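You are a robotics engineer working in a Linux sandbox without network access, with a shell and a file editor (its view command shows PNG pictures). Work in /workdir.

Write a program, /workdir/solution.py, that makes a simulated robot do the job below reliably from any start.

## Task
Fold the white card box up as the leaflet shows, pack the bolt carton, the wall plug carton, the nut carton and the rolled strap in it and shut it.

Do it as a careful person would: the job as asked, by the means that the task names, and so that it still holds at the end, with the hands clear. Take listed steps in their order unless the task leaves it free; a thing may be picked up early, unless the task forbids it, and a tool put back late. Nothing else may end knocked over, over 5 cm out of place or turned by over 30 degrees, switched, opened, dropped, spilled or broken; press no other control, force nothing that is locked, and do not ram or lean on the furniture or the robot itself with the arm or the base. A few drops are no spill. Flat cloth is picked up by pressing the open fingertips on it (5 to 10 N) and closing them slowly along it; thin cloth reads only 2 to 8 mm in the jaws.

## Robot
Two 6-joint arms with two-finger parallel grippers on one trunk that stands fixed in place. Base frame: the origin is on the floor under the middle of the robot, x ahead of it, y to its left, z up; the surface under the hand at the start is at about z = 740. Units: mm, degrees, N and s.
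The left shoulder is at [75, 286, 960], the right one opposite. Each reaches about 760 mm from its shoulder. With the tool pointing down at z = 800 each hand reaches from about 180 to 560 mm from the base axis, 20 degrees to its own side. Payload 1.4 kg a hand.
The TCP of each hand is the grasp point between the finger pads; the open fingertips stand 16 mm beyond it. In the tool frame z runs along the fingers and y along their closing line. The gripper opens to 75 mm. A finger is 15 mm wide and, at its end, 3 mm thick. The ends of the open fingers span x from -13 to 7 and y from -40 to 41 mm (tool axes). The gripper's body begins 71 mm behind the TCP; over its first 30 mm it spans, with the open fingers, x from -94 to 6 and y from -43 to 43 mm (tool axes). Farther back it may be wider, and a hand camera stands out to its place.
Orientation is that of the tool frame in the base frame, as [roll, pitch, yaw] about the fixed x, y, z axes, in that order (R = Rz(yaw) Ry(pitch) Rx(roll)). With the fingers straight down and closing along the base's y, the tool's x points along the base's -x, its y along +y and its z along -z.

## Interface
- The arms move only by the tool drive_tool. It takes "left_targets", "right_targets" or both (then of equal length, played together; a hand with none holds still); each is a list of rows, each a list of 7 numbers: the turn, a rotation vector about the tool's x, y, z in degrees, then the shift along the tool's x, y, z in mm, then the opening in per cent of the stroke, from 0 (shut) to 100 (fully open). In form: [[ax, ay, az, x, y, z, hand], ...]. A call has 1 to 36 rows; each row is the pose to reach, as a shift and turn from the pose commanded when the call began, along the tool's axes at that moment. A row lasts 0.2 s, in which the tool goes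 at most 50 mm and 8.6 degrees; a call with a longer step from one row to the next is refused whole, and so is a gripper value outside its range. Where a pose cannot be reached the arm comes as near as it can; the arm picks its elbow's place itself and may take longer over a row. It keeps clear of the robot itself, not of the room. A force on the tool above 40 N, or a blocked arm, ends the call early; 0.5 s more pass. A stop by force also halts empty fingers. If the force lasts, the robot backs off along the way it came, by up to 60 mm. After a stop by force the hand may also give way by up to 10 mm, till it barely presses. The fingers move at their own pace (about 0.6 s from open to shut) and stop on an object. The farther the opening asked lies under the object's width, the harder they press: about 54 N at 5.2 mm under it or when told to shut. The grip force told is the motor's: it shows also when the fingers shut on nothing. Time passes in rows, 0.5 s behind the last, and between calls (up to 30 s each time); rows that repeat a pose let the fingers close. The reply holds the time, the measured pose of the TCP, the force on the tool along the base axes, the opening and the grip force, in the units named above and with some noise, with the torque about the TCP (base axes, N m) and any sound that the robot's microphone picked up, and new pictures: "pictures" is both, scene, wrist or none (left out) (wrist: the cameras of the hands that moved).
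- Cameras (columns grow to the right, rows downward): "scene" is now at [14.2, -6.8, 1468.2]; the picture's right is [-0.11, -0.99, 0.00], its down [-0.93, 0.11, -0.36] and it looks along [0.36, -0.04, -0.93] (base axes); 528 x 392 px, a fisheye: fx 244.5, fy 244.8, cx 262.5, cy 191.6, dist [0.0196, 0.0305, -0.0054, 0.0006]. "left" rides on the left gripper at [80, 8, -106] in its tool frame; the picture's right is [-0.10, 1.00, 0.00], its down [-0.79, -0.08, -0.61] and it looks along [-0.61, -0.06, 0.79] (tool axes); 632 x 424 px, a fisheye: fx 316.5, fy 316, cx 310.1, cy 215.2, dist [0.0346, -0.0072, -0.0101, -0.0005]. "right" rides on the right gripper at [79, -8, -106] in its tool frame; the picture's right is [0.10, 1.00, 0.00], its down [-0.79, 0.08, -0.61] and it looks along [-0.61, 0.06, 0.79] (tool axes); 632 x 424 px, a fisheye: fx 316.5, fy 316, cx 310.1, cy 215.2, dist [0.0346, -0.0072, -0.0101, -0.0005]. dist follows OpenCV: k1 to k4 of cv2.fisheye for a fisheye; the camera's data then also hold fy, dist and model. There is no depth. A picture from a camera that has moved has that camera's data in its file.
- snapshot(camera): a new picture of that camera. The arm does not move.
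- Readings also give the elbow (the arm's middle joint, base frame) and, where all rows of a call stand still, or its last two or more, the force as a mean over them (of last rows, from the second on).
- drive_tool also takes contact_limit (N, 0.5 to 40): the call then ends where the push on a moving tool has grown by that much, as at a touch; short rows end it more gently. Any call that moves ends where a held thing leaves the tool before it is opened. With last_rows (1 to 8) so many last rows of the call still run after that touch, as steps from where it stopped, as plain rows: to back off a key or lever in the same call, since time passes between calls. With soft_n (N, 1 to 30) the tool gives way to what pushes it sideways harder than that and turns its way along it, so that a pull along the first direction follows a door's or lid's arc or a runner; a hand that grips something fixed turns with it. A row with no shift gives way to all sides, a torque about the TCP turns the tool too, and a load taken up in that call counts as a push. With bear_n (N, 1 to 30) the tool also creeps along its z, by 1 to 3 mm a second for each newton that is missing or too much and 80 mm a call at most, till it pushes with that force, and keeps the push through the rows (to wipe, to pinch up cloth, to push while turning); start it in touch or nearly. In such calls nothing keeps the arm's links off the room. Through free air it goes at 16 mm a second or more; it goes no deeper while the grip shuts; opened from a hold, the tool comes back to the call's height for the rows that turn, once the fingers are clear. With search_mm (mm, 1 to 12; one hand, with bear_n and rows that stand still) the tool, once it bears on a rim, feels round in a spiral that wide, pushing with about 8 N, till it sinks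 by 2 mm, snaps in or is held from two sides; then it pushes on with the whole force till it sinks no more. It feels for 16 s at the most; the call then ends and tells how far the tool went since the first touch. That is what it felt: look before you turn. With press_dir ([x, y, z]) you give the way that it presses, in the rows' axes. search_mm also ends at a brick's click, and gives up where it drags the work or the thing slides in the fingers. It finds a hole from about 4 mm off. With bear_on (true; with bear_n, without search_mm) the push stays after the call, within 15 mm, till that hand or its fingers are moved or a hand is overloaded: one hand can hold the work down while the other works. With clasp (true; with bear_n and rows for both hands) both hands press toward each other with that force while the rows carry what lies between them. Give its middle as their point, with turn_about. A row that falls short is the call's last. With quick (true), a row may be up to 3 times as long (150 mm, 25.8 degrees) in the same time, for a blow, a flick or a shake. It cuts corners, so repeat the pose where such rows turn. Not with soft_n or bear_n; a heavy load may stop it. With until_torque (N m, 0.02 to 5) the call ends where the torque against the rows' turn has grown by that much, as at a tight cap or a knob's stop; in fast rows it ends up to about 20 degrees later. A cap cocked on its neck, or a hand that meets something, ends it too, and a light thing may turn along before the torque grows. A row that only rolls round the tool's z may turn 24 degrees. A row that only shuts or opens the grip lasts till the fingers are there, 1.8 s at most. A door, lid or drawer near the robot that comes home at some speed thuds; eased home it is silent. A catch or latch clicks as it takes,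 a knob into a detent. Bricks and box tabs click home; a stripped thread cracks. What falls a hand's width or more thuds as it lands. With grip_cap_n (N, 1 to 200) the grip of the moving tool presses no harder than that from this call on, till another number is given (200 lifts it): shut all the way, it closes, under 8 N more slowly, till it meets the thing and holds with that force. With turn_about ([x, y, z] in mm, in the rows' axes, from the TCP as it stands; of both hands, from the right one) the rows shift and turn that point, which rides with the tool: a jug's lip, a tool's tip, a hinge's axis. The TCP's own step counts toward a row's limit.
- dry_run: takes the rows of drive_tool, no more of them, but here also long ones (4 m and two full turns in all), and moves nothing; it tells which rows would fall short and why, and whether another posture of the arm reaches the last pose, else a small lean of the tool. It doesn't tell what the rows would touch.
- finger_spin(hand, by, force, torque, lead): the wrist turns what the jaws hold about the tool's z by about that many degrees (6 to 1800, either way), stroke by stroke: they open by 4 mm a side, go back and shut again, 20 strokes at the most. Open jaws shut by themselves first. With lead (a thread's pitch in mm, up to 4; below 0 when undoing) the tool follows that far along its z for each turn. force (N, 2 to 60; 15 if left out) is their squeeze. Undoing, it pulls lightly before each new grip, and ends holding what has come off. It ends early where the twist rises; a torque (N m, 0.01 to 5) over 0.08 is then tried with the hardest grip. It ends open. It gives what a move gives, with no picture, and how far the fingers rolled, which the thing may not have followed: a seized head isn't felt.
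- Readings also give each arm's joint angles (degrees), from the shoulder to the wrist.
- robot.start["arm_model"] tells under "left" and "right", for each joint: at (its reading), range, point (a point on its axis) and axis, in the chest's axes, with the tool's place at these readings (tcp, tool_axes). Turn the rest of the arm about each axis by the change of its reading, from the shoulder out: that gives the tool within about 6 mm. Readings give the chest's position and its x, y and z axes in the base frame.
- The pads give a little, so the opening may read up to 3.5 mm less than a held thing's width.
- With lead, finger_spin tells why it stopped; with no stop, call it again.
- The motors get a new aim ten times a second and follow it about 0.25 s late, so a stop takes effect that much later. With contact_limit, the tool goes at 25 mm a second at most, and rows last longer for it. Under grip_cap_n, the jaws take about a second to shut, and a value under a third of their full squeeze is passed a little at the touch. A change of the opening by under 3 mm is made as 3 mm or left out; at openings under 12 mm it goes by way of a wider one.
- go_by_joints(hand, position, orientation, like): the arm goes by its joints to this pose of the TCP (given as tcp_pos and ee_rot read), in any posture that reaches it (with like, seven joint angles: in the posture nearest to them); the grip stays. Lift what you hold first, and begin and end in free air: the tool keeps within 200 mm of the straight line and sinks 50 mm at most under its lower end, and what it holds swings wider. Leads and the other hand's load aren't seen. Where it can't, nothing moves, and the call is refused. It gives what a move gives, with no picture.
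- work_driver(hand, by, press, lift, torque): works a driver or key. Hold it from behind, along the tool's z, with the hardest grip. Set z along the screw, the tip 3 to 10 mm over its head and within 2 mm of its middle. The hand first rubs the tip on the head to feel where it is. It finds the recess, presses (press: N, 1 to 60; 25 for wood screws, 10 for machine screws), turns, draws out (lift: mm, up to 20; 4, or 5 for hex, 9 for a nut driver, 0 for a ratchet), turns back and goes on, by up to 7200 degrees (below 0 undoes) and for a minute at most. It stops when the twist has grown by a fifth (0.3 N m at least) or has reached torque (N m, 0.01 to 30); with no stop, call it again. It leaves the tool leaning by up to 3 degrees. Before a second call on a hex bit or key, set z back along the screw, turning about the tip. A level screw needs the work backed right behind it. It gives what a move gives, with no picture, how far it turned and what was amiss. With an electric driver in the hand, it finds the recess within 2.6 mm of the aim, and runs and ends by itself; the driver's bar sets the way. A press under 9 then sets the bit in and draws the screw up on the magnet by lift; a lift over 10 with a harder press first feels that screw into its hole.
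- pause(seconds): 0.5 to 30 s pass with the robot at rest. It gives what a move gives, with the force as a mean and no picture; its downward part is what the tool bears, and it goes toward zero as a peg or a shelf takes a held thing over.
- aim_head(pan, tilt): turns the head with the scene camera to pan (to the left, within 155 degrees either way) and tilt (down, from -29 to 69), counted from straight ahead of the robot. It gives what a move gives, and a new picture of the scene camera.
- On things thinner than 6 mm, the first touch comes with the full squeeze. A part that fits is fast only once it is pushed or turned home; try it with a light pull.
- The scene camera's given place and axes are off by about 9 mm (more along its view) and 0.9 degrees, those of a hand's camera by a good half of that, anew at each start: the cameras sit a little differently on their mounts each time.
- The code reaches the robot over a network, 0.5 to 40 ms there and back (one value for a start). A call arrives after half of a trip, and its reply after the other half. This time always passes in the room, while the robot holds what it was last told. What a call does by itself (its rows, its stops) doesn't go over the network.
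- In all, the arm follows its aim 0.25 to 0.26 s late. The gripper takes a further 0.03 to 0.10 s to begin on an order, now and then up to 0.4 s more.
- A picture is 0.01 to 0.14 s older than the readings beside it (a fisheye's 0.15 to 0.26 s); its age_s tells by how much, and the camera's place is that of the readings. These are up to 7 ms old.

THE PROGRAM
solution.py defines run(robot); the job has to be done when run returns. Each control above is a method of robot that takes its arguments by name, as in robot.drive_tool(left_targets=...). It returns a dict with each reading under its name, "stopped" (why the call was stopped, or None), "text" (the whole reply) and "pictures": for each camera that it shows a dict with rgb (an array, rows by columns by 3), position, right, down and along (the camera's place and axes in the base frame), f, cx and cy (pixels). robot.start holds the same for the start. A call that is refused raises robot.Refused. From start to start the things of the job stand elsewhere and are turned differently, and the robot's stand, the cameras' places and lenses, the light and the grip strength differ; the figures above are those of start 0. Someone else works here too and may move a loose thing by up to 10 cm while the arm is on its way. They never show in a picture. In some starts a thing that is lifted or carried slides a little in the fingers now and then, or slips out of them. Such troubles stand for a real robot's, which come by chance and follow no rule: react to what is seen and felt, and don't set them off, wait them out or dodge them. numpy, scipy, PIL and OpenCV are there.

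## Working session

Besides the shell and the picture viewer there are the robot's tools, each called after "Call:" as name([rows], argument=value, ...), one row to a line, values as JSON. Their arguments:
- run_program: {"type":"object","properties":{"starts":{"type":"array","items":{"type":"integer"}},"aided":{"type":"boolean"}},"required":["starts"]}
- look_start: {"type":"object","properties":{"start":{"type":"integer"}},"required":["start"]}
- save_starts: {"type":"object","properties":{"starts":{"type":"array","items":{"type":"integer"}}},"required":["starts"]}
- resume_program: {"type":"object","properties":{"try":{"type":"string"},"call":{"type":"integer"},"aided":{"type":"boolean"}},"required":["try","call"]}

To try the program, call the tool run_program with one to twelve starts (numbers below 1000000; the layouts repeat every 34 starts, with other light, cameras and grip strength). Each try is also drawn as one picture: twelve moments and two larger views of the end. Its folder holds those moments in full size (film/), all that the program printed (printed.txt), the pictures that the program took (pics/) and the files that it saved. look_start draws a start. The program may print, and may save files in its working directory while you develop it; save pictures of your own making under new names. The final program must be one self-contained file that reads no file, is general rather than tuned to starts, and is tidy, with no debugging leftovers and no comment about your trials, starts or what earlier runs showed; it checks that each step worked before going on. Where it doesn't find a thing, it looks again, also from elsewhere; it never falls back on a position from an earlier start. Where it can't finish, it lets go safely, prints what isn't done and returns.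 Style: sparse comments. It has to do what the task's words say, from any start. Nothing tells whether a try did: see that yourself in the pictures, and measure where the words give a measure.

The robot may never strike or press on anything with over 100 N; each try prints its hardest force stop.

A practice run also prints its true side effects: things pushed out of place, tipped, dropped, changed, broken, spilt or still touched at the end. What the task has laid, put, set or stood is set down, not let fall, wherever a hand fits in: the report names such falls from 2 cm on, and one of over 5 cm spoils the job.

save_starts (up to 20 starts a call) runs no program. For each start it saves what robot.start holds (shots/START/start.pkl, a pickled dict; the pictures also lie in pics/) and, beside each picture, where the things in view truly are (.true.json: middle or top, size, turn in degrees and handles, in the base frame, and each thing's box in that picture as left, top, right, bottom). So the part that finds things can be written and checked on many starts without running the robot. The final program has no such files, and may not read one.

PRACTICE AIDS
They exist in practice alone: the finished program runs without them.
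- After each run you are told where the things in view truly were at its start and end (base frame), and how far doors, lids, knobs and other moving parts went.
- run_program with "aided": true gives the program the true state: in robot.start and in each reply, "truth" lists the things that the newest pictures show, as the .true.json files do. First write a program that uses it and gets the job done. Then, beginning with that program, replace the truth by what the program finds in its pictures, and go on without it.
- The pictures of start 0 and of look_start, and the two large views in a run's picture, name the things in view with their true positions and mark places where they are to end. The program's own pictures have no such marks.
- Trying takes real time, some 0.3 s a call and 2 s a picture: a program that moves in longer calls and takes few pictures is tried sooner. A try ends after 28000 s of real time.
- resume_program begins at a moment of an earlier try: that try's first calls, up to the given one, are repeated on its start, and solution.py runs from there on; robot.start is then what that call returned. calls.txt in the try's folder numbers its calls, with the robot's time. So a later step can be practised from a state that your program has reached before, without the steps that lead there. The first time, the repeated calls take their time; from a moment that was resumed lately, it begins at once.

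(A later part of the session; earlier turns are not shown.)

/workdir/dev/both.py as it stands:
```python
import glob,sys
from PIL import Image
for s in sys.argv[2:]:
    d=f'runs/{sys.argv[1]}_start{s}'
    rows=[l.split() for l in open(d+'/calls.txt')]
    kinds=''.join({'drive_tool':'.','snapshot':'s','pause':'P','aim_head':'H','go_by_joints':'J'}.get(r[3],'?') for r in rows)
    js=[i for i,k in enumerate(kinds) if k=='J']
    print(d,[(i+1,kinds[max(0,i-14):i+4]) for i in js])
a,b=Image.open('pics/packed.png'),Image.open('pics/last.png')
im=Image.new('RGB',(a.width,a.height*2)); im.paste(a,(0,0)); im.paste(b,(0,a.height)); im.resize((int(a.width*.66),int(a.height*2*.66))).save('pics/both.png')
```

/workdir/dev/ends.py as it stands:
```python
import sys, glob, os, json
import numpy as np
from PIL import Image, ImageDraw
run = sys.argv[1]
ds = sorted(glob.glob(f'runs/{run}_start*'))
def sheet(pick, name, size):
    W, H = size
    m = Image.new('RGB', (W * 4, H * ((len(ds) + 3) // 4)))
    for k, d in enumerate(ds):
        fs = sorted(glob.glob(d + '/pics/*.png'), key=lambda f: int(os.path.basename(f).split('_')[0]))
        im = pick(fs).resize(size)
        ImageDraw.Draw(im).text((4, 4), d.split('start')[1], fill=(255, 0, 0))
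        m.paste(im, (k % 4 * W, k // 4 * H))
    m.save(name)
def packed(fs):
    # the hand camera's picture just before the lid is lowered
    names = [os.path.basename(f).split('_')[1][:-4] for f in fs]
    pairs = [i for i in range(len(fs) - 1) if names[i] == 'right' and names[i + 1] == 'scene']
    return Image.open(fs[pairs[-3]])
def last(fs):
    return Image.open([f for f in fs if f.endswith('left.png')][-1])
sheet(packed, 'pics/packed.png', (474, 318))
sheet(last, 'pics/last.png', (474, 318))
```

View /workdir/pics/both.png

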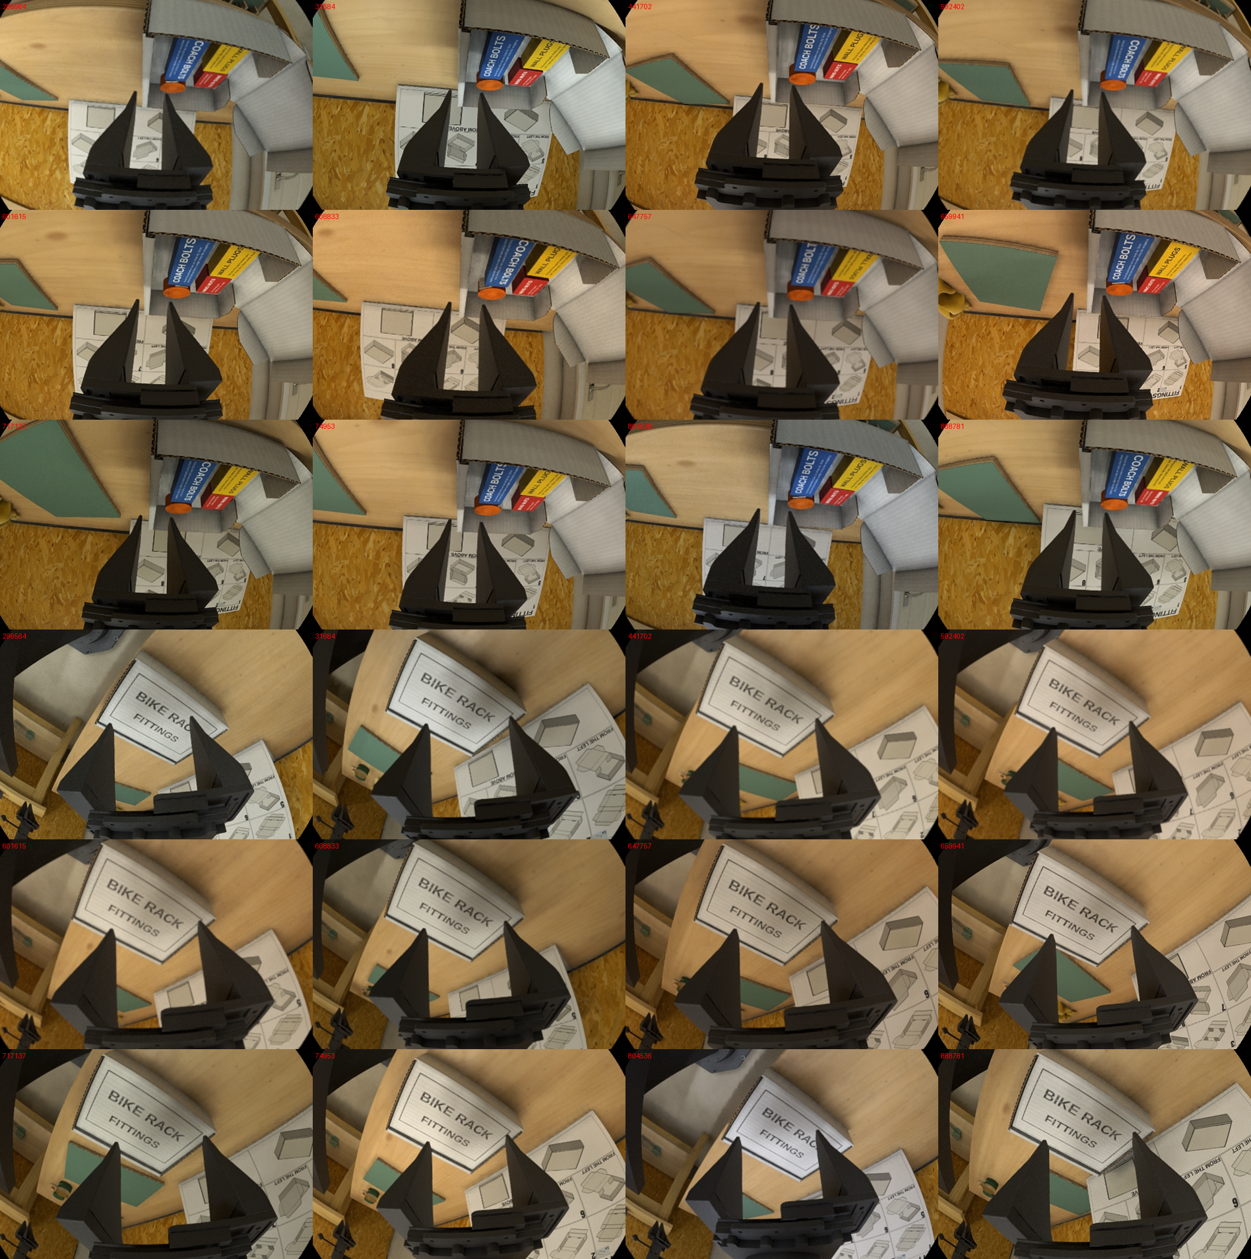

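Call:
run_program(starts=[917155,728828,264066,278235,606906,382320,654855,820929,639713,170911,577724,16058])

```text
start 917155: the program ran to its end; ended at 856 s after 410 calls; force stops 0; side effects: none; picture: runs/138_start917155/film.png
truly, at the start (base frame, mm): white card box middle [474.0, 98.0, 741.0], turned 15.0 degrees; bolt carton middle [614.0, -214.0, 763.0], turned -92.0 degrees; white card box inside top [473.0, 99.0, 743.0], turned 15.0 degrees; wall plug carton middle [540.0, -232.0, 763.0], turned -92.0 degrees; nut carton middle [470.0, -179.0, 763.0], turned -92.0 degrees; rolled strap middle [406.0, -252.0, 763.0], turned -92.0 degrees; fittings board middle [509.0, -211.0, 746.0], turned -92.0 degrees; white card box left front ear middle [378.0, -35.0, 741.0], turned to -0.0 degrees (shut 90.0, open 0.0); white card box left side middle [350.0, 64.0, 741.0], turned to 0.0 degrees (shut 90.0, open 0.0); wax tin middle [420.0, -365.0, 761.0], turned -90.0 degrees; white card box left back ear middle [323.0, 163.0, 741.0], turned to 0.0 degrees (shut 90.0, open 0.0); white card box inner wall middle [517.0, -59.0, 741.0], turned to -0.0 degrees (shut 90.0, open 0.0); white card box wall top middle [509.0, -31.0, 741.0], turned to -0.0 degrees (shut 90.0, open 0.0); wax pad middle [380.0, -438.0, 750.0], turned -90.0 degrees; white card box front wall middle [501.0, -2.0, 741.0], turned to -0.0 degrees (shut 90.0, open 0.0); white card box left lid wing middle [307.0, 264.0, 741.0], turned to 0.0 degrees (shut 90.0, open 0.0)
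truly, at the end (base frame, mm): wax pad middle [380.0, -438.0, 750.0], turned -90.0 degrees; wax tin lid middle [420.0, -510.0, 746.0], turned -90.0 degrees; wax tin middle [420.0, -365.0, 761.0], turned -90.0 degrees; white card box back wall middle [400.0, 248.0, 768.0], turned to 88.7 degrees (shut 90.0, open 0.0); duster middle [620.0, -446.0, 762.0], its own corners [[696.0, -524.0, 741.0], [727.0, -412.0, 743.0], [573.0, -388.0, 741.0], [548.0, -579.0, 741.0]], 28% lying open; white card box left lid wing middle [308.0, 167.0, 772.0], turned to 88.0 degrees (shut 90.0, open 0.0); white card box lid middle [405.0, 177.0, 793.0], turned to 92.9 degrees (shut 90.0, open 0.0); white card box left side middle [304.0, 163.0, 768.0], turned to 89.5 degrees (shut 90.0, open 0.0); fittings board middle [509.0, -211.0, 746.0], turned -92.0 degrees; white card box right side middle [507.0, 179.0, 768.0], turned to 89.5 degrees (shut 90.0, open 0.0)
truly, parts that move: white card box left front ear turns from 90 (shut) to 0 (open) degrees: -0 at the start, -7.8 to 151.7 on the way, 89.6 at the end; white card box left side turns from 90 (shut) to 0 (open) degrees: 0 at the start, 0 to 138.4 on the way, 89.5 at the end; white card box left back ear turns from 90 (shut) to 0 (open) degrees: 0 at the start, -7.8 to 152.3 on the way, 90.5 at the end; white card box inner wall turns from 90 (shut) to 0 (open) degrees: -0 at the start, -0 to 110.3 on the way, 93.3 at the end; white card box wall top turns from 90 (shut) to 0 (open) degrees: -0 at the start, -0.2 to 96.9 on the way, 85.9 at the end; white card box front wall turns from 90 (shut) to 0 (open) degrees: -0 at the start, -3.4 to 90.5 on the way, 89.5 at the end; white card box left lid wing turns from 90 (shut) to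 0 (open) degrees: 0 at the start, 0 to 144.2 on the way, 88 at the end; white card box lid flap turns from 90 (shut) to 0 (open) degrees: 0 at the start, -12.9 to 108.3 on the way, 87.1 at the end

start 728828: the program ran to its end; ended at 936 s after 441 calls; force stops 0; side effects: none; picture: runs/138_start728828/film.png
truly, at the start (base frame, mm): white card box middle [415.0, 117.0, 741.0], turned 2.0 degrees; bolt carton middle [552.0, -265.0, 763.0], turned -107.0 degrees; white card box inside top [414.0, 119.0, 743.0], turned 2.0 degrees; wall plug carton middle [476.0, -264.0, 763.0], turned -107.0 degrees; nut carton middle [422.0, -195.0, 763.0], turned -107.0 degrees; rolled strap middle [342.0, -250.0, 763.0], turned -107.0 degrees; fittings board middle [451.0, -235.0, 746.0], turned -107.0 degrees; white card box left side middle [287.0, 112.0, 741.0], turned to 0.0 degrees (shut 90.0, open 0.0); white card box left front ear middle [291.0, 9.0, 741.0], turned to -0.0 degrees (shut 90.0, open 0.0); wax tin middle [370.0, -415.0, 761.0], turned -90.0 degrees; white card box inner wall middle [422.0, -45.0, 741.0], turned to -0.0 degrees (shut 90.0, open 0.0); white card box left back ear middle [282.0, 214.0, 741.0], turned to 0.0 degrees (shut 90.0, open 0.0); white card box front wall middle [419.0, 14.0, 741.0], turned to -0.0 degrees (shut 90.0, open 0.0); white card box wall top middle [420.0, -16.0, 741.0], turned to -0.0 degrees (shut 90.0, open 0.0); white card box back wall middle [410.0, 221.0, 741.0], turned to -0.0 degrees (shut 90.0, open 0.0); wax pad middle [330.0, -488.0, 750.0], turned -90.0 degrees
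truly, at the end (base frame, mm): wax pad middle [330.0, -488.0, 750.0], turned -90.0 degrees; wax tin lid middle [370.0, -560.0, 746.0], turned -90.0 degrees; wax tin middle [370.0, -415.0, 761.0], turned -90.0 degrees; white card box back wall middle [391.0, 247.0, 768.0], turned to 89.0 degrees (shut 90.0, open 0.0); duster middle [570.0, -496.0, 762.0], its own corners [[646.0, -574.0, 741.0], [677.0, -462.0, 743.0], [523.0, -438.0, 741.0], [498.0, -629.0, 741.0]], 28% lying open; fittings board middle [451.0, -235.0, 746.0], turned -107.0 degrees; white card box left lid wing middle [301.0, 164.0, 772.0], turned to 88.0 degrees (shut 90.0, open 0.0); white card box lid middle [398.0, 176.0, 792.0], turned to 93.0 degrees (shut 90.0, open 0.0); white card box left side middle [298.0, 160.0, 768.0], turned to 89.5 degrees (shut 90.0, open 0.0); white card box right side middle [500.0, 180.0, 768.0], turned to 89.5 degrees (shut 90.0, open 0.0)
truly, parts that move: white card box left side turns from 90 (shut) to 0 (open) degrees: 0 at the start, 0 to 138.7 on the way, 89.5 at the end; white card box left front ear turns from 90 (shut) to 0 (open) degrees: -0 at the start, -8.4 to 151.7 on the way, 89.6 at the end; white card box inner wall turns from 90 (shut) to 0 (open) degrees: -0 at the start, -0 to 109.7 on the way, 93.1 at the end; white card box left back ear turns from 90 (shut) to 0 (open) degrees: 0 at the start, -8.3 to 152.4 on the way, 90.7 at the end; white card box front wall turns from 90 (shut) to 0 (open) degrees: -0 at the start, -4.3 to 90.5 on the way, 89.5 at the end; white card box wall top turns from 90 (shut) to 0 (open) degrees: -0 at the start, -0.1 to 97 on the way, 86.1 at the end; white card box back wall turns from 90 (shut) to 0 (open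) degrees: -0 at the start, -1.4 to 90.5 on the way, 89 at the end; white card box lid flap turns from 90 (shut) to 0 (open) degrees: 0 at the start, -11.6 to 110.4 on the way, 87 at the end

start 264066: the program ran to its end; ended at 877 s after 417 calls; force stops 0; side effects: none; picture: runs/138_start264066/film.png
truly, at the start (base frame, mm): white card box middle [442.0, 207.0, 741.0], turned -7.0 degrees; bolt carton middle [435.0, -95.0, 763.0], turned 71.0 degrees; white card box inside top [442.0, 209.0, 743.0], turned -7.0 degrees; wall plug carton middle [511.0, -101.0, 763.0], turned 71.0 degrees; nut carton middle [562.0, -172.0, 763.0], turned 71.0 degrees; rolled strap middle [644.0, -121.0, 763.0], turned 71.0 degrees; white card box left side middle [315.0, 223.0, 741.0], turned to 0.0 degrees (shut 90.0, open 0.0); white card box left front ear middle [302.0, 121.0, 741.0], turned to -0.0 degrees (shut 90.0, open 0.0); white card box front wall middle [429.0, 105.0, 741.0], turned to -0.0 degrees (shut 90.0, open 0.0); white card box wall top middle [426.0, 75.0, 741.0], turned to -0.0 degrees (shut 90.0, open 0.0); white card box left back ear middle [327.0, 325.0, 741.0], turned to 0.0 degrees (shut 90.0, open 0.0); white card box inner wall middle [422.0, 46.0, 741.0], turned to -0.0 degrees (shut 90.0, open 0.0); white card box back wall middle [455.0, 310.0, 741.0], turned to -0.0 degrees (shut 90.0, open 0.0); wax pad middle [330.0, -388.0, 750.0], turned -90.0 degrees; wax tin lid middle [370.0, -460.0, 746.0], turned -90.0 degrees; white card box right side middle [569.0, 192.0, 741.0], turned to 0.0 degrees (shut 90.0, open 0.0)
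truly, at the end (base frame, mm): wax tin lid middle [370.0, -460.0, 746.0], turned -90.0 degrees; wax pad middle [330.0, -388.0, 750.0], turned -90.0 degrees; wax tin middle [370.0, -315.0, 761.0], turned -90.0 degrees; white card box back wall middle [405.0, 247.0, 768.0], turned to 87.6 degrees (shut 90.0, open 0.0); duster middle [570.0, -396.0, 762.0], its own corners [[646.0, -474.0, 741.0], [677.0, -362.0, 743.0], [523.0, -338.0, 741.0], [498.0, -529.0, 741.0]], 28% lying open; white card box left lid wing middle [314.0, 164.0, 773.0], turned to 88.0 degrees (shut 90.0, open 0.0); white card box lid middle [411.0, 176.0, 794.0], turned to 92.9 degrees (shut 90.0, open 0.0); white card box left side middle [310.0, 160.0, 768.0], turned to 89.4 degrees (shut 90.0, open 0.0); white card box right side middle [513.0, 179.0, 768.0], turned to 89.4 degrees (shut 90.0, open 0.0)
truly, parts that move: white card box left side turns from 90 (shut) to 0 (open) degrees: 0 at the start, 0 to 139.4 on the way, 89.4 at the end; white card box left front ear turns from 90 (shut) to 0 (open) degrees: -0 at the start, -9.8 to 151.5 on the way, 89.6 at the end; white card box front wall turns from 90 (shut) to 0 (open) degrees: -0 at the start, -4 to 90.5 on the way, 89.5 at the end; white card box wall top turns from 90 (shut) to 0 (open) degrees: -0 at the start, -0.1 to 97.3 on the way, 85.6 at the end; white card box left back ear turns from 90 (shut) to 0 (open) degrees: 0 at the start, -9.8 to 151.8 on the way, 89.6 at the end; white card box inner wall turns from 90 (shut) to 0 (open) degrees: -0 at the start, -0 to 109.3 on the way, 93.6 at the end; white card box back wall turns from 90 (shut) to 0 (open) degrees: -0 at the start, -1.3 to 90.5 on the way, 87.6 at the end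; white card box right side turns from 90 (shut) to 0 (open) degrees: 0 at the start, 0 to 141.5 on the way, 89.4 at the end

start 278235: the program ran to its end; ended at 874 s after 412 calls; force stops 0; side effects: none; picture: runs/138_start278235/film.png
truly, at the start (base frame, mm): white card box middle [405.0, 223.0, 741.0], turned 1.0 degrees; bolt carton middle [688.0, -135.0, 763.0], turned -83.0 degrees; white card box inside top [405.0, 224.0, 743.0], turned 1.0 degrees; wall plug carton middle [618.0, -164.0, 763.0], turned -83.0 degrees; nut carton middle [540.0, -123.0, 763.0], turned -83.0 degrees; rolled strap middle [489.0, -205.0, 763.0], turned -83.0 degrees; white card box left front ear middle [279.0, 118.0, 741.0], turned to -0.0 degrees (shut 90.0, open 0.0); white card box front wall middle [407.0, 119.0, 741.0], turned to -0.0 degrees (shut 90.0, open 0.0); white card box wall top middle [407.0, 90.0, 741.0], turned to -0.0 degrees (shut 90.0, open 0.0); wax tin middle [370.0, -315.0, 761.0], turned -90.0 degrees; white card box inner wall middle [408.0, 60.0, 741.0], turned to -0.0 degrees (shut 90.0, open 0.0); white card box left side middle [277.0, 221.0, 741.0], turned to 0.0 degrees (shut 90.0, open 0.0); wax pad middle [330.0, -388.0, 750.0], turned -90.0 degrees; white card box right front ear middle [535.0, 122.0, 741.0], turned to -0.0 degrees (shut 90.0, open 0.0); white card box left back ear middle [276.0, 323.0, 741.0], turned to 0.0 degrees (shut 90.0, open 0.0); white card box back wall middle [404.0, 326.0, 741.0], turned to -0.0 degrees (shut 90.0, open 0.0)
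truly, at the end (base frame, mm): wax tin lid middle [370.0, -460.0, 746.0], turned -90.0 degrees; wax pad middle [330.0, -388.0, 750.0], turned -90.0 degrees; wax tin middle [370.0, -315.0, 761.0], turned -90.0 degrees; white card box back wall middle [402.0, 244.0, 768.0], turned to 88.7 degrees (shut 90.0, open 0.0); duster middle [570.0, -396.0, 762.0], its own corners [[646.0, -474.0, 741.0], [677.0, -362.0, 743.0], [523.0, -338.0, 741.0], [498.0, -529.0, 741.0]], 28% lying open; white card box left lid wing middle [312.0, 161.0, 771.0], turned to 88.0 degrees (shut 90.0, open 0.0); white card box lid middle [409.0, 173.0, 792.0], turned to 93.6 degrees (shut 90.0, open 0.0); white card box left side middle [308.0, 157.0, 768.0], turned to 89.6 degrees (shut 90.0, open 0.0); white card box right side middle [511.0, 176.0, 768.0], turned to 89.6 degrees (shut 90.0, open 0.0)
truly, parts that move: white card box left front ear turns from 90 (shut) to 0 (open) degrees: -0 at the start, -10.8 to 151.9 on the way, 89.6 at the end; white card box front wall turns from 90 (shut) to 0 (open) degrees: -0 at the start, -3.6 to 90.5 on the way, 89.5 at the end; white card box wall top turns from 90 (shut) to 0 (open) degrees: -0 at the start, -0.2 to 98.4 on the way, 86.9 at the end; white card box inner wall turns from 90 (shut) to 0 (open) degrees: -0 at the start, -0 to 110.1 on the way, 92.3 at the end; white card box left side turns from 90 (shut) to 0 (open) degrees: 0 at the start, 0 to 139.8 on the way, 89.6 at the end; white card box right front ear turns from 90 (shut) to 0 (open) degrees: -0 at the start, -23.5 to 151.4 on the way, 89.6 at the end; white card box left back ear turns from 90 (shut) to 0 (open) degrees: 0 at the start, -10.7 to 152.2 on the way, 90.7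 at the end; white card box back wall turns from 90 (shut) to 0 (open) degrees: -0 at the start, -1.3 to 90.5 on the way, 88.7 at the end

start 606906: the program ran to its end; ended at 875 s after 407 calls; force stops 0; side effects: none; picture: runs/138_start606906/film.png
truly, at the start (base frame, mm): white card box middle [445.0, 88.0, 741.0], turned -9.0 degrees; bolt carton middle [628.0, -236.0, 763.0], turned -100.0 degrees; white card box inside top [445.0, 90.0, 743.0], turned -9.0 degrees; wall plug carton middle [553.0, -243.0, 763.0], turned -100.0 degrees; nut carton middle [490.0, -182.0, 763.0], turned -100.0 degrees; rolled strap middle [417.0, -246.0, 763.0], turned -100.0 degrees; white card box inner wall middle [421.0, -73.0, 741.0], turned to -0.0 degrees (shut 90.0, open 0.0); white card box left front ear middle [303.0, 5.0, 741.0], turned to -0.0 degrees (shut 90.0, open 0.0); white card box left side middle [318.0, 107.0, 741.0], turned to -0.0 degrees (shut 90.0, open 0.0); white card box wall top middle [425.0, -44.0, 741.0], turned to -0.0 degrees (shut 90.0, open 0.0); fittings board middle [525.0, -218.0, 746.0], turned -100.0 degrees; white card box front wall middle [429.0, -14.0, 741.0], turned to -0.0 degrees (shut 90.0, open 0.0); white card box left back ear middle [333.0, 208.0, 741.0], turned to 0.0 degrees (shut 90.0, open 0.0); wax tin middle [420.0, -415.0, 761.0], turned -90.0 degrees; white card box right front ear middle [556.0, -33.0, 741.0], turned to -0.0 degrees (shut 90.0, open 0.0); white card box back wall middle [460.0, 190.0, 741.0], turned to -0.0 degrees (shut 90.0, open 0.0)
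truly, at the end (base frame, mm): wax pad middle [380.0, -488.0, 750.0], turned -90.0 degrees; wax tin lid middle [420.0, -560.0, 746.0], turned -90.0 degrees; wax tin middle [420.0, -415.0, 761.0], turned -90.0 degrees; white card box back wall middle [416.0, 230.0, 768.0], turned to 89.0 degrees (shut 90.0, open 0.0); white card box left lid wing middle [322.0, 152.0, 772.0], turned to 88.0 degrees (shut 90.0, open 0.0); white card box lid middle [419.0, 159.0, 792.0], turned to 92.9 degrees (shut 90.0, open 0.0); white card box left side middle [318.0, 149.0, 768.0], turned to 89.5 degrees (shut 90.0, open 0.0); duster middle [620.0, -496.0, 762.0], its own corners [[696.0, -574.0, 741.0], [727.0, -462.0, 743.0], [573.0, -438.0, 741.0], [548.0, -629.0, 741.0]], 28% lying open; white card box right side middle [521.0, 158.0, 768.0], turned to 89.5 degrees (shut 90.0, open 0.0)
truly, parts that move: white card box inner wall turns from 90 (shut) to 0 (open) degrees: -0 at the start, -0.1 to 109.2 on the way, 94.6 at the end; white card box left front ear turns from 90 (shut) to 0 (open) degrees: -0 at the start, -12 to 151.3 on the way, 89.6 at the end; white card box left side turns from 90 (shut) to 0 (open) degrees: -0 at the start, -0 to 140.5 on the way, 89.5 at the end; white card box wall top turns from 90 (shut) to 0 (open) degrees: -0 at the start, -0.2 to 96.7 on the way, 84.6 at the end; white card box front wall turns from 90 (shut) to 0 (open) degrees: -0 at the start, -4.2 to 90.4 on the way, 89.5 at the end; white card box left back ear turns from 90 (shut) to 0 (open) degrees: 0 at the start, -12 to 152.4 on the way, 90.7 at the end; white card box right front ear turns from 90 (shut) to 0 (open) degrees: -0 at the start, -12.1 to 151.8 on the way, 89.6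 at the end; white card box back wall turns from 90 (shut) to 0 (open) degrees: -0 at the start, -1.4 to 90.5 on the way, 89 at the end

start 382320: the program ran to its end; ended at 868 s after 400 calls; force stops 0; side effects: none; picture: runs/138_start382320/film.png
truly, at the start (base frame, mm): white card box middle [392.0, 106.0, 741.0], turned 4.0 degrees; bolt carton middle [538.0, -228.0, 763.0], turned -98.0 degrees; white card box inside top [392.0, 108.0, 743.0], turned 4.0 degrees; wall plug carton middle [463.0, -238.0, 763.0], turned -98.0 degrees; nut carton middle [398.0, -179.0, 763.0], turned -98.0 degrees; rolled strap middle [327.0, -245.0, 763.0], turned -98.0 degrees; wax tin lid middle [320.0, -560.0, 746.0], turned -90.0 degrees; white card box left side middle [264.0, 97.0, 741.0], turned to 0.0 degrees (shut 90.0, open 0.0); wax pad middle [280.0, -488.0, 750.0], turned -90.0 degrees; white card box left front ear middle [271.0, -5.0, 741.0], turned to -0.0 degrees (shut 90.0, open 0.0); white card box left back ear middle [257.0, 200.0, 741.0], turned to 0.0 degrees (shut 90.0, open 0.0); white card box front wall middle [398.0, 3.0, 741.0], turned to -0.0 degrees (shut 90.0, open 0.0); white card box back wall middle [385.0, 209.0, 741.0], turned to -0.0 degrees (shut 90.0, open 0.0); wax tin middle [320.0, -415.0, 761.0], turned -90.0 degrees; white card box wall top middle [400.0, -27.0, 741.0], turned to -0.0 degrees (shut 90.0, open 0.0); white card box inner wall middle [402.0, -56.0, 741.0], turned to -0.0 degrees (shut 90.0, open 0.0)
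truly, at the end (base frame, mm): wax pad middle [280.0, -488.0, 750.0], turned -90.0 degrees; wax tin lid middle [320.0, -560.0, 746.0], turned -90.0 degrees; wax tin middle [320.0, -415.0, 761.0], turned -90.0 degrees; duster middle [520.0, -496.0, 762.0], its own corners [[596.0, -574.0, 741.0], [627.0, -462.0, 743.0], [473.0, -438.0, 741.0], [448.0, -629.0, 741.0]], 28% lying open; white card box back wall middle [402.0, 246.0, 768.0], turned to 88.4 degrees (shut 90.0, open 0.0); fittings board middle [434.0, -214.0, 746.0], turned -98.0 degrees; white card box left lid wing middle [312.0, 164.0, 773.0], turned to 88.0 degrees (shut 90.0, open 0.0); white card box lid middle [409.0, 176.0, 793.0], turned to 92.8 degrees (shut 90.0, open 0.0); white card box left side middle [308.0, 160.0, 768.0], turned to 89.4 degrees (shut 90.0, open 0.0); white card box right side middle [511.0, 179.0, 768.0], turned to 89.4 degrees (shut 90.0, open 0.0)
truly, parts that move: white card box left side turns from 90 (shut) to 0 (open) degrees: 0 at the start, 0 to 139.9 on the way, 89.4 at the end; white card box left front ear turns from 90 (shut) to 0 (open) degrees: -0 at the start, -10.9 to 151.4 on the way, 89.6 at the end; white card box left back ear turns from 90 (shut) to 0 (open) degrees: 0 at the start, -10.8 to 152.1 on the way, 90.3 at the end; white card box front wall turns from 90 (shut) to 0 (open) degrees: -0 at the start, -4.1 to 90.5 on the way, 89.5 at the end; white card box back wall turns from 90 (shut) to 0 (open) degrees: -0 at the start, -1.3 to 90.5 on the way, 88.4 at the end; white card box wall top turns from 90 (shut) to 0 (open) degrees: -0 at the start, -0.2 to 97 on the way, 86.5 at the end; white card box inner wall turns from 90 (shut) to 0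 (open) degrees: -0 at the start, -0 to 109.5 on the way, 92.7 at the end; white card box lid flap turns from 90 (shut) to 0 (open) degrees: 0 at the start, -10.9 to 110.6 on the way, 87.1 at the end

start 654855: the program ran to its end; ended at 857 s after 407 calls; force stops 0; side effects: none; picture: runs/138_start654855/film.png
truly, at the start (base frame, mm): white card box middle [404.0, 123.0, 741.0], turned -14.0 degrees; bolt carton middle [548.0, -298.0, 763.0], turned 172.0 degrees; white card box inside top [404.0, 125.0, 743.0], turned -14.0 degrees; wall plug carton middle [538.0, -222.0, 763.0], turned 172.0 degrees; nut carton middle [597.0, -158.0, 763.0], turned 172.0 degrees; rolled strap middle [531.0, -87.0, 763.0], turned 172.0 degrees; white card box left side middle [280.0, 154.0, 741.0], turned to -0.0 degrees (shut 90.0, open 0.0); wax tin lid middle [370.0, -510.0, 746.0], turned -90.0 degrees; white card box left front ear middle [255.0, 54.0, 741.0], turned to -0.0 degrees (shut 90.0, open 0.0); wax pad middle [330.0, -438.0, 750.0], turned -90.0 degrees; white card box front wall middle [379.0, 23.0, 741.0], turned to -0.0 degrees (shut 90.0, open 0.0); white card box left back ear middle [304.0, 253.0, 741.0], turned to 0.0 degrees (shut 90.0, open 0.0); white card box wall top middle [372.0, -6.0, 741.0], turned to -0.0 degrees (shut 90.0, open 0.0); white card box back wall middle [429.0, 223.0, 741.0], turned to -0.0 degrees (shut 90.0, open 0.0); white card box inner wall middle [365.0, -35.0, 741.0], turned to -0.0 degrees (shut 90.0, open 0.0); wax tin middle [370.0, -365.0, 761.0], turned -90.0 degrees
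truly, at the end (base frame, mm): wax tin lid middle [370.0, -510.0, 746.0], turned -90.0 degrees; wax pad middle [330.0, -438.0, 750.0], turned -90.0 degrees; wax tin middle [370.0, -365.0, 761.0], turned -90.0 degrees; white card box back wall middle [410.0, 238.0, 768.0], turned to 88.3 degrees (shut 90.0, open 0.0); duster middle [570.0, -446.0, 762.0], its own corners [[646.0, -524.0, 741.0], [677.0, -412.0, 743.0], [523.0, -388.0, 741.0], [498.0, -579.0, 741.0]], 28% lying open; white card box left lid wing middle [317.0, 159.0, 772.0], turned to 88.0 degrees (shut 90.0, open 0.0); white card box lid middle [415.0, 167.0, 793.0], turned to 93.2 degrees (shut 90.0, open 0.0); white card box left side middle [313.0, 155.0, 768.0], turned to 89.5 degrees (shut 90.0, open 0.0); white card box right side middle [517.0, 167.0, 768.0], turned to 89.5 degrees (shut 90.0, open 0.0)
truly, parts that move: white card box left side turns from 90 (shut) to 0 (open) degrees: -0 at the start, -0 to 140.9 on the way, 89.5 at the end; white card box left front ear turns from 90 (shut) to 0 (open) degrees: -0 at the start, -12.9 to 151.4 on the way, 89.6 at the end; white card box front wall turns from 90 (shut) to 0 (open) degrees: -0 at the start, -5 to 90.5 on the way, 89.5 at the end; white card box left back ear turns from 90 (shut) to 0 (open) degrees: 0 at the start, -12.9 to 151.8 on the way, 90.1 at the end; white card box wall top turns from 90 (shut) to 0 (open) degrees: -0 at the start, -0.1 to 97.2 on the way, 85.8 at the end; white card box back wall turns from 90 (shut) to 0 (open) degrees: -0 at the start, -1.2 to 90.5 on the way, 88.3 at the end; white card box inner wall turns from 90 (shut) to 0 (open) degrees: -0 at the start, -1.3 to 110 on the way, 93.4 at the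 end; white card box left lid wing turns from 90 (shut) to 0 (open) degrees: 0 at the start, 0 to 144.4 on the way, 88 at the end

start 820929: the program ran to its end; ended at 964 s after 466 calls; force stops 0; side effects: none; picture: runs/138_start820929/film.png
truly, at the start (base frame, mm): white card box middle [450.0, 274.0, 741.0], turned -16.0 degrees; bolt carton middle [615.0, -112.0, 763.0], turned -99.0 degrees; white card box inside top [450.0, 275.0, 743.0], turned -16.0 degrees; wall plug carton middle [539.0, -120.0, 763.0], turned -99.0 degrees; nut carton middle [476.0, -60.0, 763.0], turned -99.0 degrees; rolled strap middle [404.0, -124.0, 763.0], turned -99.0 degrees; white card box left front ear middle [298.0, 212.0, 741.0], turned to -0.0 degrees (shut 90.0, open 0.0); white card box left side middle [327.0, 310.0, 741.0], turned to -0.0 degrees (shut 90.0, open 0.0); white card box front wall middle [421.0, 175.0, 741.0], turned to -0.0 degrees (shut 90.0, open 0.0); white card box wall top middle [412.0, 146.0, 741.0], turned to -0.0 degrees (shut 90.0, open 0.0); white card box inner wall middle [404.0, 118.0, 741.0], turned to -0.0 degrees (shut 90.0, open 0.0); wax pad middle [380.0, -338.0, 750.0], turned -90.0 degrees; wax tin lid middle [420.0, -410.0, 746.0], turned -90.0 degrees; white card box left back ear middle [356.0, 408.0, 741.0], turned to 0.0 degrees (shut 90.0, open 0.0); white card box back wall middle [479.0, 373.0, 741.0], turned to -0.0 degrees (shut 90.0, open 0.0); white card box right front ear middle [544.0, 139.0, 741.0], turned to -0.0 degrees (shut 90.0, open 0.0)
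truly, at the end (base frame, mm): wax tin lid middle [420.0, -410.0, 746.0], turned -90.0 degrees; wax pad middle [380.0, -338.0, 750.0], turned -90.0 degrees; wax tin middle [420.0, -265.0, 761.0], turned -90.0 degrees; white card box back wall middle [393.0, 256.0, 768.0], turned to 87.6 degrees (shut 90.0, open 0.0); white card box left lid wing middle [306.0, 170.0, 774.0], turned to 87.9 degrees (shut 90.0, open 0.0); white card box lid middle [402.0, 186.0, 794.0], turned to 92.4 degrees (shut 90.0, open 0.0); duster middle [620.0, -346.0, 762.0], its own corners [[696.0, -424.0, 741.0], [727.0, -311.0, 743.0], [573.0, -288.0, 741.0], [549.0, -478.0, 741.0]], 28% lying open; white card box left side middle [303.0, 165.0, 768.0], turned to 89.3 degrees (shut 90.0, open 0.0); white card box right side middle [504.0, 193.0, 768.0], turned to 89.3 degrees (shut 90.0, open 0.0)
truly, parts that move: white card box left front ear turns from 90 (shut) to 0 (open) degrees: -0 at the start, -3.5 to 151.5 on the way, 89.6 at the end; white card box left side turns from 90 (shut) to 0 (open) degrees: -0 at the start, -0 to 136.3 on the way, 89.3 at the end; white card box front wall turns from 90 (shut) to 0 (open) degrees: -0 at the start, -4.6 to 91.4 on the way, 89.5 at the end; white card box wall top turns from 90 (shut) to 0 (open) degrees: -0 at the start, -0.1 to 93.1 on the way, 83.8 at the end; white card box inner wall turns from 90 (shut) to 0 (open) degrees: -0 at the start, -1.6 to 109.8 on the way, 95.4 at the end; white card box left back ear turns from 90 (shut) to 0 (open) degrees: 0 at the start, -3.4 to 152.3 on the way, 89.6 at the end; white card box back wall turns from 90 (shut) to 0 (open) degrees: -0 at the start, -1.3 to 90.5 on the way, 87.6 at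 the end; white card box right front ear turns from 90 (shut) to 0 (open) degrees: -0 at the start, -9.4 to 151.7 on the way, 89.6 at the end

start 639713: the program ran to its end; ended at 960 s after 455 calls; force stops 0; side effects: none; picture: runs/138_start639713/film.png
truly, at the start (base frame, mm): white card box middle [450.0, 240.0, 741.0], turned 4.0 degrees; bolt carton middle [452.0, -116.0, 763.0], turned 107.0 degrees; white card box inside top [450.0, 241.0, 743.0], turned 4.0 degrees; wall plug carton middle [516.0, -76.0, 763.0], turned 107.0 degrees; nut carton middle [599.0, -103.0, 763.0], turned 107.0 degrees; rolled strap middle [636.0, -14.0, 763.0], turned 107.0 degrees; white card box left side middle [322.0, 232.0, 741.0], turned to 0.0 degrees (shut 90.0, open 0.0); white card box left front ear middle [329.0, 130.0, 741.0], turned to -0.0 degrees (shut 90.0, open 0.0); wax tin lid middle [370.0, -410.0, 746.0], turned -90.0 degrees; white card box front wall middle [457.0, 137.0, 741.0], turned to -0.0 degrees (shut 90.0, open 0.0); white card box wall top middle [459.0, 107.0, 741.0], turned to -0.0 degrees (shut 90.0, open 0.0); white card box inner wall middle [460.0, 78.0, 741.0], turned to -0.0 degrees (shut 90.0, open 0.0); white card box left back ear middle [316.0, 334.0, 741.0], turned to 0.0 degrees (shut 90.0, open 0.0); wax pad middle [330.0, -338.0, 750.0], turned -90.0 degrees; white card box back wall middle [444.0, 343.0, 741.0], turned to -0.0 degrees (shut 90.0, open 0.0); white card box right side middle [578.0, 248.0, 741.0], turned to 0.0 degrees (shut 90.0, open 0.0)
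truly, at the end (base frame, mm): wax tin lid middle [370.0, -410.0, 746.0], turned -90.0 degrees; wax pad middle [330.0, -338.0, 750.0], turned -90.0 degrees; wax tin middle [370.0, -265.0, 761.0], turned -90.0 degrees; white card box back wall middle [405.0, 248.0, 768.0], turned to 88.1 degrees (shut 90.0, open 0.0); duster middle [570.0, -346.0, 762.0], its own corners [[646.0, -424.0, 741.0], [677.0, -312.0, 743.0], [523.0, -288.0, 741.0], [498.0, -479.0, 741.0]], 28% lying open; white card box left lid wing middle [315.0, 165.0, 774.0], turned to 88.0 degrees (shut 90.0, open 0.0); white card box lid middle [412.0, 177.0, 794.0], turned to 92.2 degrees (shut 90.0, open 0.0); white card box left side middle [311.0, 161.0, 768.0], turned to 89.3 degrees (shut 90.0, open 0.0); white card box right side middle [514.0, 181.0, 768.0], turned to 89.3 degrees (shut 90.0, open 0.0)
truly, parts that move: white card box left side turns from 90 (shut) to 0 (open) degrees: 0 at the start, 0 to 138.9 on the way, 89.3 at the end; white card box left front ear turns from 90 (shut) to 0 (open) degrees: -0 at the start, -8.7 to 151.6 on the way, 89.6 at the end; white card box front wall turns from 90 (shut) to 0 (open) degrees: -0 at the start, -4.1 to 90.6 on the way, 89.5 at the end; white card box wall top turns from 90 (shut) to 0 (open) degrees: -0 at the start, -0 to 98.2 on the way, 86.7 at the end; white card box inner wall turns from 90 (shut) to 0 (open) degrees: -0 at the start, -1.4 to 110.1 on the way, 92.6 at the end; white card box left back ear turns from 90 (shut) to 0 (open) degrees: 0 at the start, -8.6 to 151.9 on the way, 89.6 at the end; white card box back wall turns from 90 (shut) to 0 (open) degrees: -0 at the start, -1.3 to 90.5 on the way, 88.1 at the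 end; white card box right side turns from 90 (shut) to 0 (open) degrees: 0 at the start, 0 to 144.3 on the way, 89.3 at the end

start 170911: the program ran to its end; ended at 913 s after 427 calls; force stops 2, the hardest at 40 N; side effects: none; picture: runs/138_start170911/film.png
truly, at the start (base frame, mm): white card box middle [509.0, 89.0, 741.0], turned 15.0 degrees; bolt carton middle [707.0, -224.0, 763.0], turned -81.0 degrees; white card box inside top [509.0, 90.0, 743.0], turned 15.0 degrees; wall plug carton middle [638.0, -255.0, 763.0], turned -81.0 degrees; nut carton middle [559.0, -216.0, 763.0], turned -81.0 degrees; rolled strap middle [510.0, -300.0, 763.0], turned -81.0 degrees; white card box left side middle [386.0, 55.0, 741.0], turned to 0.0 degrees (shut 90.0, open 0.0); white card box left back ear middle [359.0, 154.0, 741.0], turned to 0.0 degrees (shut 90.0, open 0.0); white card box left front ear middle [413.0, -44.0, 741.0], turned to -0.0 degrees (shut 90.0, open 0.0); white card box left lid wing middle [343.0, 255.0, 741.0], turned to 0.0 degrees (shut 90.0, open 0.0); white card box back wall middle [482.0, 188.0, 741.0], turned to -0.0 degrees (shut 90.0, open 0.0); white card box front wall middle [537.0, -11.0, 741.0], turned to -0.0 degrees (shut 90.0, open 0.0); wax pad middle [430.0, -488.0, 750.0], turned -90.0 degrees; white card box lid middle [457.0, 283.0, 741.0], turned to -0.0 degrees (shut 90.0, open 0.0); white card box wall top middle [544.0, -40.0, 741.0], turned to -0.0 degrees (shut 90.0, open 0.0); white card box inner wall middle [552.0, -68.0, 741.0], turned to -0.0 degrees (shut 90.0, open 0.0)
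truly, at the end (base frame, mm): wax pad middle [430.0, -488.0, 750.0], turned -90.0 degrees; wax tin lid middle [470.0, -560.0, 746.0], turned -90.0 degrees; wax tin middle [470.0, -415.0, 761.0], turned -90.0 degrees; white card box back wall middle [457.0, 250.0, 768.0], turned to 87.9 degrees (shut 90.0, open 0.0); white card box left lid wing middle [366.0, 168.0, 772.0], turned to 88.0 degrees (shut 90.0, open 0.0); white card box left side middle [362.0, 164.0, 768.0], turned to 89.6 degrees (shut 90.0, open 0.0); white card box lid middle [463.0, 179.0, 792.0], turned to 93.9 degrees (shut 90.0, open 0.0); duster middle [670.0, -496.0, 762.0], its own corners [[746.0, -574.0, 741.0], [777.0, -462.0, 743.0], [623.0, -438.0, 741.0], [598.0, -629.0, 741.0]], 28% lying open
truly, parts that move: white card box left side turns from 90 (shut) to 0 (open) degrees: 0 at the start, 0 to 137.9 on the way, 89.6 at the end; white card box left back ear turns from 90 (shut) to 0 (open) degrees: 0 at the start, -6.6 to 151.6 on the way, 89.9 at the end; white card box left front ear turns from 90 (shut) to 0 (open) degrees: -0 at the start, -6.6 to 151.6 on the way, 89.6 at the end; white card box left lid wing turns from 90 (shut) to 0 (open) degrees: 0 at the start, 0 to 147 on the way, 88 at the end; white card box back wall turns from 90 (shut) to 0 (open) degrees: -0 at the start, -1.3 to 90.5 on the way, 87.9 at the end; white card box front wall turns from 90 (shut) to 0 (open) degrees: -0 at the start, -3.5 to 90.5 on the way, 89.5 at the end; white card box lid turns from 90 (shut) to 0 (open) degrees: -0 at the start, -3 to 93.9 on the way, 93.9 at the end; white card box wall top turns from 90 (shut) to 0 (open) degrees: -0 at the start, -0.2 to 97.5 on the way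, 85.2 at the end

start 577724: the program ran to its end; ended at 890 s after 427 calls; force stops 0; side effects: none; picture: runs/138_start577724/film.png
truly, at the start (base frame, mm): white card box middle [336.0, 129.0, 741.0], turned 0.0 degrees; bolt carton middle [488.0, -203.0, 763.0], turned -98.0 degrees; white card box inside top [336.0, 131.0, 743.0], turned 0.0 degrees; wall plug carton middle [413.0, -212.0, 763.0], turned -98.0 degrees; nut carton middle [349.0, -152.0, 763.0], turned -98.0 degrees; rolled strap middle [277.0, -218.0, 763.0], turned -98.0 degrees; white card box front wall middle [335.0, 26.0, 741.0], turned to -0.0 degrees (shut 90.0, open 0.0); white card box wall top middle [335.0, -4.0, 741.0], turned to -0.0 degrees (shut 90.0, open 0.0); white card box left side middle [208.0, 131.0, 741.0], turned to -0.0 degrees (shut 90.0, open 0.0); white card box inner wall middle [335.0, -33.0, 741.0], turned to -0.0 degrees (shut 90.0, open 0.0); white card box left front ear middle [207.0, 28.0, 741.0], turned to -0.0 degrees (shut 90.0, open 0.0); white card box back wall middle [337.0, 233.0, 741.0], turned to -0.0 degrees (shut 90.0, open 0.0); white card box right side middle [464.0, 128.0, 741.0], turned to 0.0 degrees (shut 90.0, open 0.0); white card box right front ear middle [463.0, 26.0, 741.0], turned to -0.0 degrees (shut 90.0, open 0.0); wax pad middle [280.0, -438.0, 750.0], turned -90.0 degrees; wax tin lid middle [320.0, -510.0, 746.0], turned -90.0 degrees
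truly, at the end (base frame, mm): wax tin lid middle [320.0, -510.0, 746.0], turned -90.0 degrees; wax pad middle [280.0, -438.0, 750.0], turned -90.0 degrees; wax tin middle [320.0, -365.0, 761.0], turned -90.0 degrees; duster middle [520.0, -446.0, 762.0], its own corners [[596.0, -524.0, 741.0], [627.0, -412.0, 743.0], [473.0, -388.0, 741.0], [448.0, -579.0, 741.0]], 28% lying open; white card box back wall middle [394.0, 254.0, 768.0], turned to 87.9 degrees (shut 90.0, open 0.0); fittings board middle [384.0, -187.0, 746.0], turned -98.0 degrees; white card box left lid wing middle [305.0, 170.0, 773.0], turned to 88.0 degrees (shut 90.0, open 0.0); white card box lid middle [402.0, 184.0, 794.0], turned to 92.9 degrees (shut 90.0, open 0.0); white card box left side middle [302.0, 166.0, 768.0], turned to 89.4 degrees (shut 90.0, open 0.0); white card box right side middle [504.0, 188.0, 768.0], turned to 89.4 degrees (shut 90.0, open 0.0)
truly, parts that move: white card box front wall turns from 90 (shut) to 0 (open) degrees: -0 at the start, -4.3 to 90.5 on the way, 89.5 at the end; white card box wall top turns from 90 (shut) to 0 (open) degrees: -0 at the start, -0 to 97.8 on the way, 85.9 at the end; white card box left side turns from 90 (shut) to 0 (open) degrees: -0 at the start, -0 to 136.2 on the way, 89.4 at the end; white card box inner wall turns from 90 (shut) to 0 (open) degrees: -0 at the start, -0 to 109.9 on the way, 93.3 at the end; white card box left front ear turns from 90 (shut) to 0 (open) degrees: -0 at the start, -3.3 to 152 on the way, 89.6 at the end; white card box back wall turns from 90 (shut) to 0 (open) degrees: -0 at the start, -1.4 to 90.5 on the way, 87.9 at the end; white card box right side turns from 90 (shut) to 0 (open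) degrees: 0 at the start, 0 to 143.4 on the way, 89.4 at the end; white card box right front ear turns from 90 (shut) to 0 (open) degrees: -0 at the start, -20 to 151.4 on the way, 89.7 at the end

start 16058: the program ran to its end; ended at 896 s after 417 calls; force stops 0; side effects: none; picture: runs/138_start16058/film.png
truly, at the start (base frame, mm): white card box middle [343.0, 126.0, 741.0], turned 8.0 degrees; bolt carton middle [501.0, -151.0, 763.0], turned -82.0 degrees; white card box inside top [342.0, 127.0, 743.0], turned 8.0 degrees; wall plug carton middle [431.0, -182.0, 763.0], turned -82.0 degrees; nut carton middle [353.0, -143.0, 763.0], turned -82.0 degrees; rolled strap middle [303.0, -226.0, 763.0], turned -82.0 degrees; white card box left front ear middle [231.0, 6.0, 741.0], turned to -0.0 degrees (shut 90.0, open 0.0); white card box front wall middle [357.0, 24.0, 741.0], turned to -0.0 degrees (shut 90.0, open 0.0); white card box left side middle [216.0, 107.0, 741.0], turned to -0.0 degrees (shut 90.0, open 0.0); white card box wall top middle [362.0, -6.0, 741.0], turned to -0.0 degrees (shut 90.0, open 0.0); white card box inner wall middle [366.0, -35.0, 741.0], turned to -0.0 degrees (shut 90.0, open 0.0); fittings board middle [397.0, -167.0, 746.0], turned -82.0 degrees; wax tin middle [320.0, -365.0, 761.0], turned -90.0 degrees; white card box left back ear middle [201.0, 209.0, 741.0], turned to 0.0 degrees (shut 90.0, open 0.0); white card box back wall middle [328.0, 228.0, 741.0], turned to -0.0 degrees (shut 90.0, open 0.0); white card box right front ear middle [484.0, 43.0, 741.0], turned to -0.0 degrees (shut 90.0, open 0.0)
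truly, at the end (base frame, mm): wax tin lid middle [320.0, -510.0, 746.0], turned -90.0 degrees; wax pad middle [280.0, -438.0, 750.0], turned -90.0 degrees; wax tin middle [320.0, -365.0, 761.0], turned -90.0 degrees; duster middle [520.0, -446.0, 762.0], its own corners [[596.0, -524.0, 741.0], [627.0, -412.0, 743.0], [473.0, -388.0, 741.0], [448.0, -579.0, 741.0]], 28% lying open; white card box back wall middle [405.0, 243.0, 768.0], turned to 88.7 degrees (shut 90.0, open 0.0); white card box left lid wing middle [314.0, 161.0, 772.0], turned to 88.0 degrees (shut 90.0, open 0.0); white card box lid middle [411.0, 172.0, 793.0], turned to 92.6 degrees (shut 90.0, open 0.0); white card box left side middle [310.0, 157.0, 768.0], turned to 89.5 degrees (shut 90.0, open 0.0); fittings board middle [397.0, -167.0, 746.0], turned -82.0 degrees; white card box right side middle [513.0, 176.0, 768.0], turned to 89.5 degrees (shut 90.0, open 0.0)
truly, parts that move: white card box left front ear turns from 90 (shut) to 0 (open) degrees: -0 at the start, -10 to 151.7 on the way, 89.6 at the end; white card box front wall turns from 90 (shut) to 0 (open) degrees: -0 at the start, -3.7 to 90.5 on the way, 89.5 at the end; white card box left side turns from 90 (shut) to 0 (open) degrees: -0 at the start, -0 to 139.5 on the way, 89.5 at the end; white card box wall top turns from 90 (shut) to 0 (open) degrees: -0 at the start, -0.3 to 97.1 on the way, 86.2 at the end; white card box inner wall turns from 90 (shut) to 0 (open) degrees: -0 at the start, -0 to 110.2 on the way, 93 at the end; white card box left back ear turns from 90 (shut) to 0 (open) degrees: 0 at the start, -9.9 to 151.9 on the way, 90.6 at the end; white card box back wall turns from 90 (shut) to 0 (open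) degrees: -0 at the start, -1.3 to 90.5 on the way, 88.7 at the end; white card box right front ear turns from 90 (shut) to 0 (open) degrees: -0 at the start, -14.1 to 151.9 on the way, 89.6 at the end
```

```bash
cd /workdir && cat runs/138_*/printed.txt | wc -c; python3 dev/ends.py 138; python3 dev/both.py 138 170911; cmp solution.py dev/cand_136.py && echo same; ls -la pics/both.png
```

```text
0
runs/138_start170911 [(101, '.P..s...s...s.Js.P'), (106, '...s...s.Js.P.Js..'), (204, '.s.s.P........Jss.'), (217, '.Jss..........Js..')]
same
-rw-r--r-- 1 agent agent 2478562 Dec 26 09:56 pics/both.png
```

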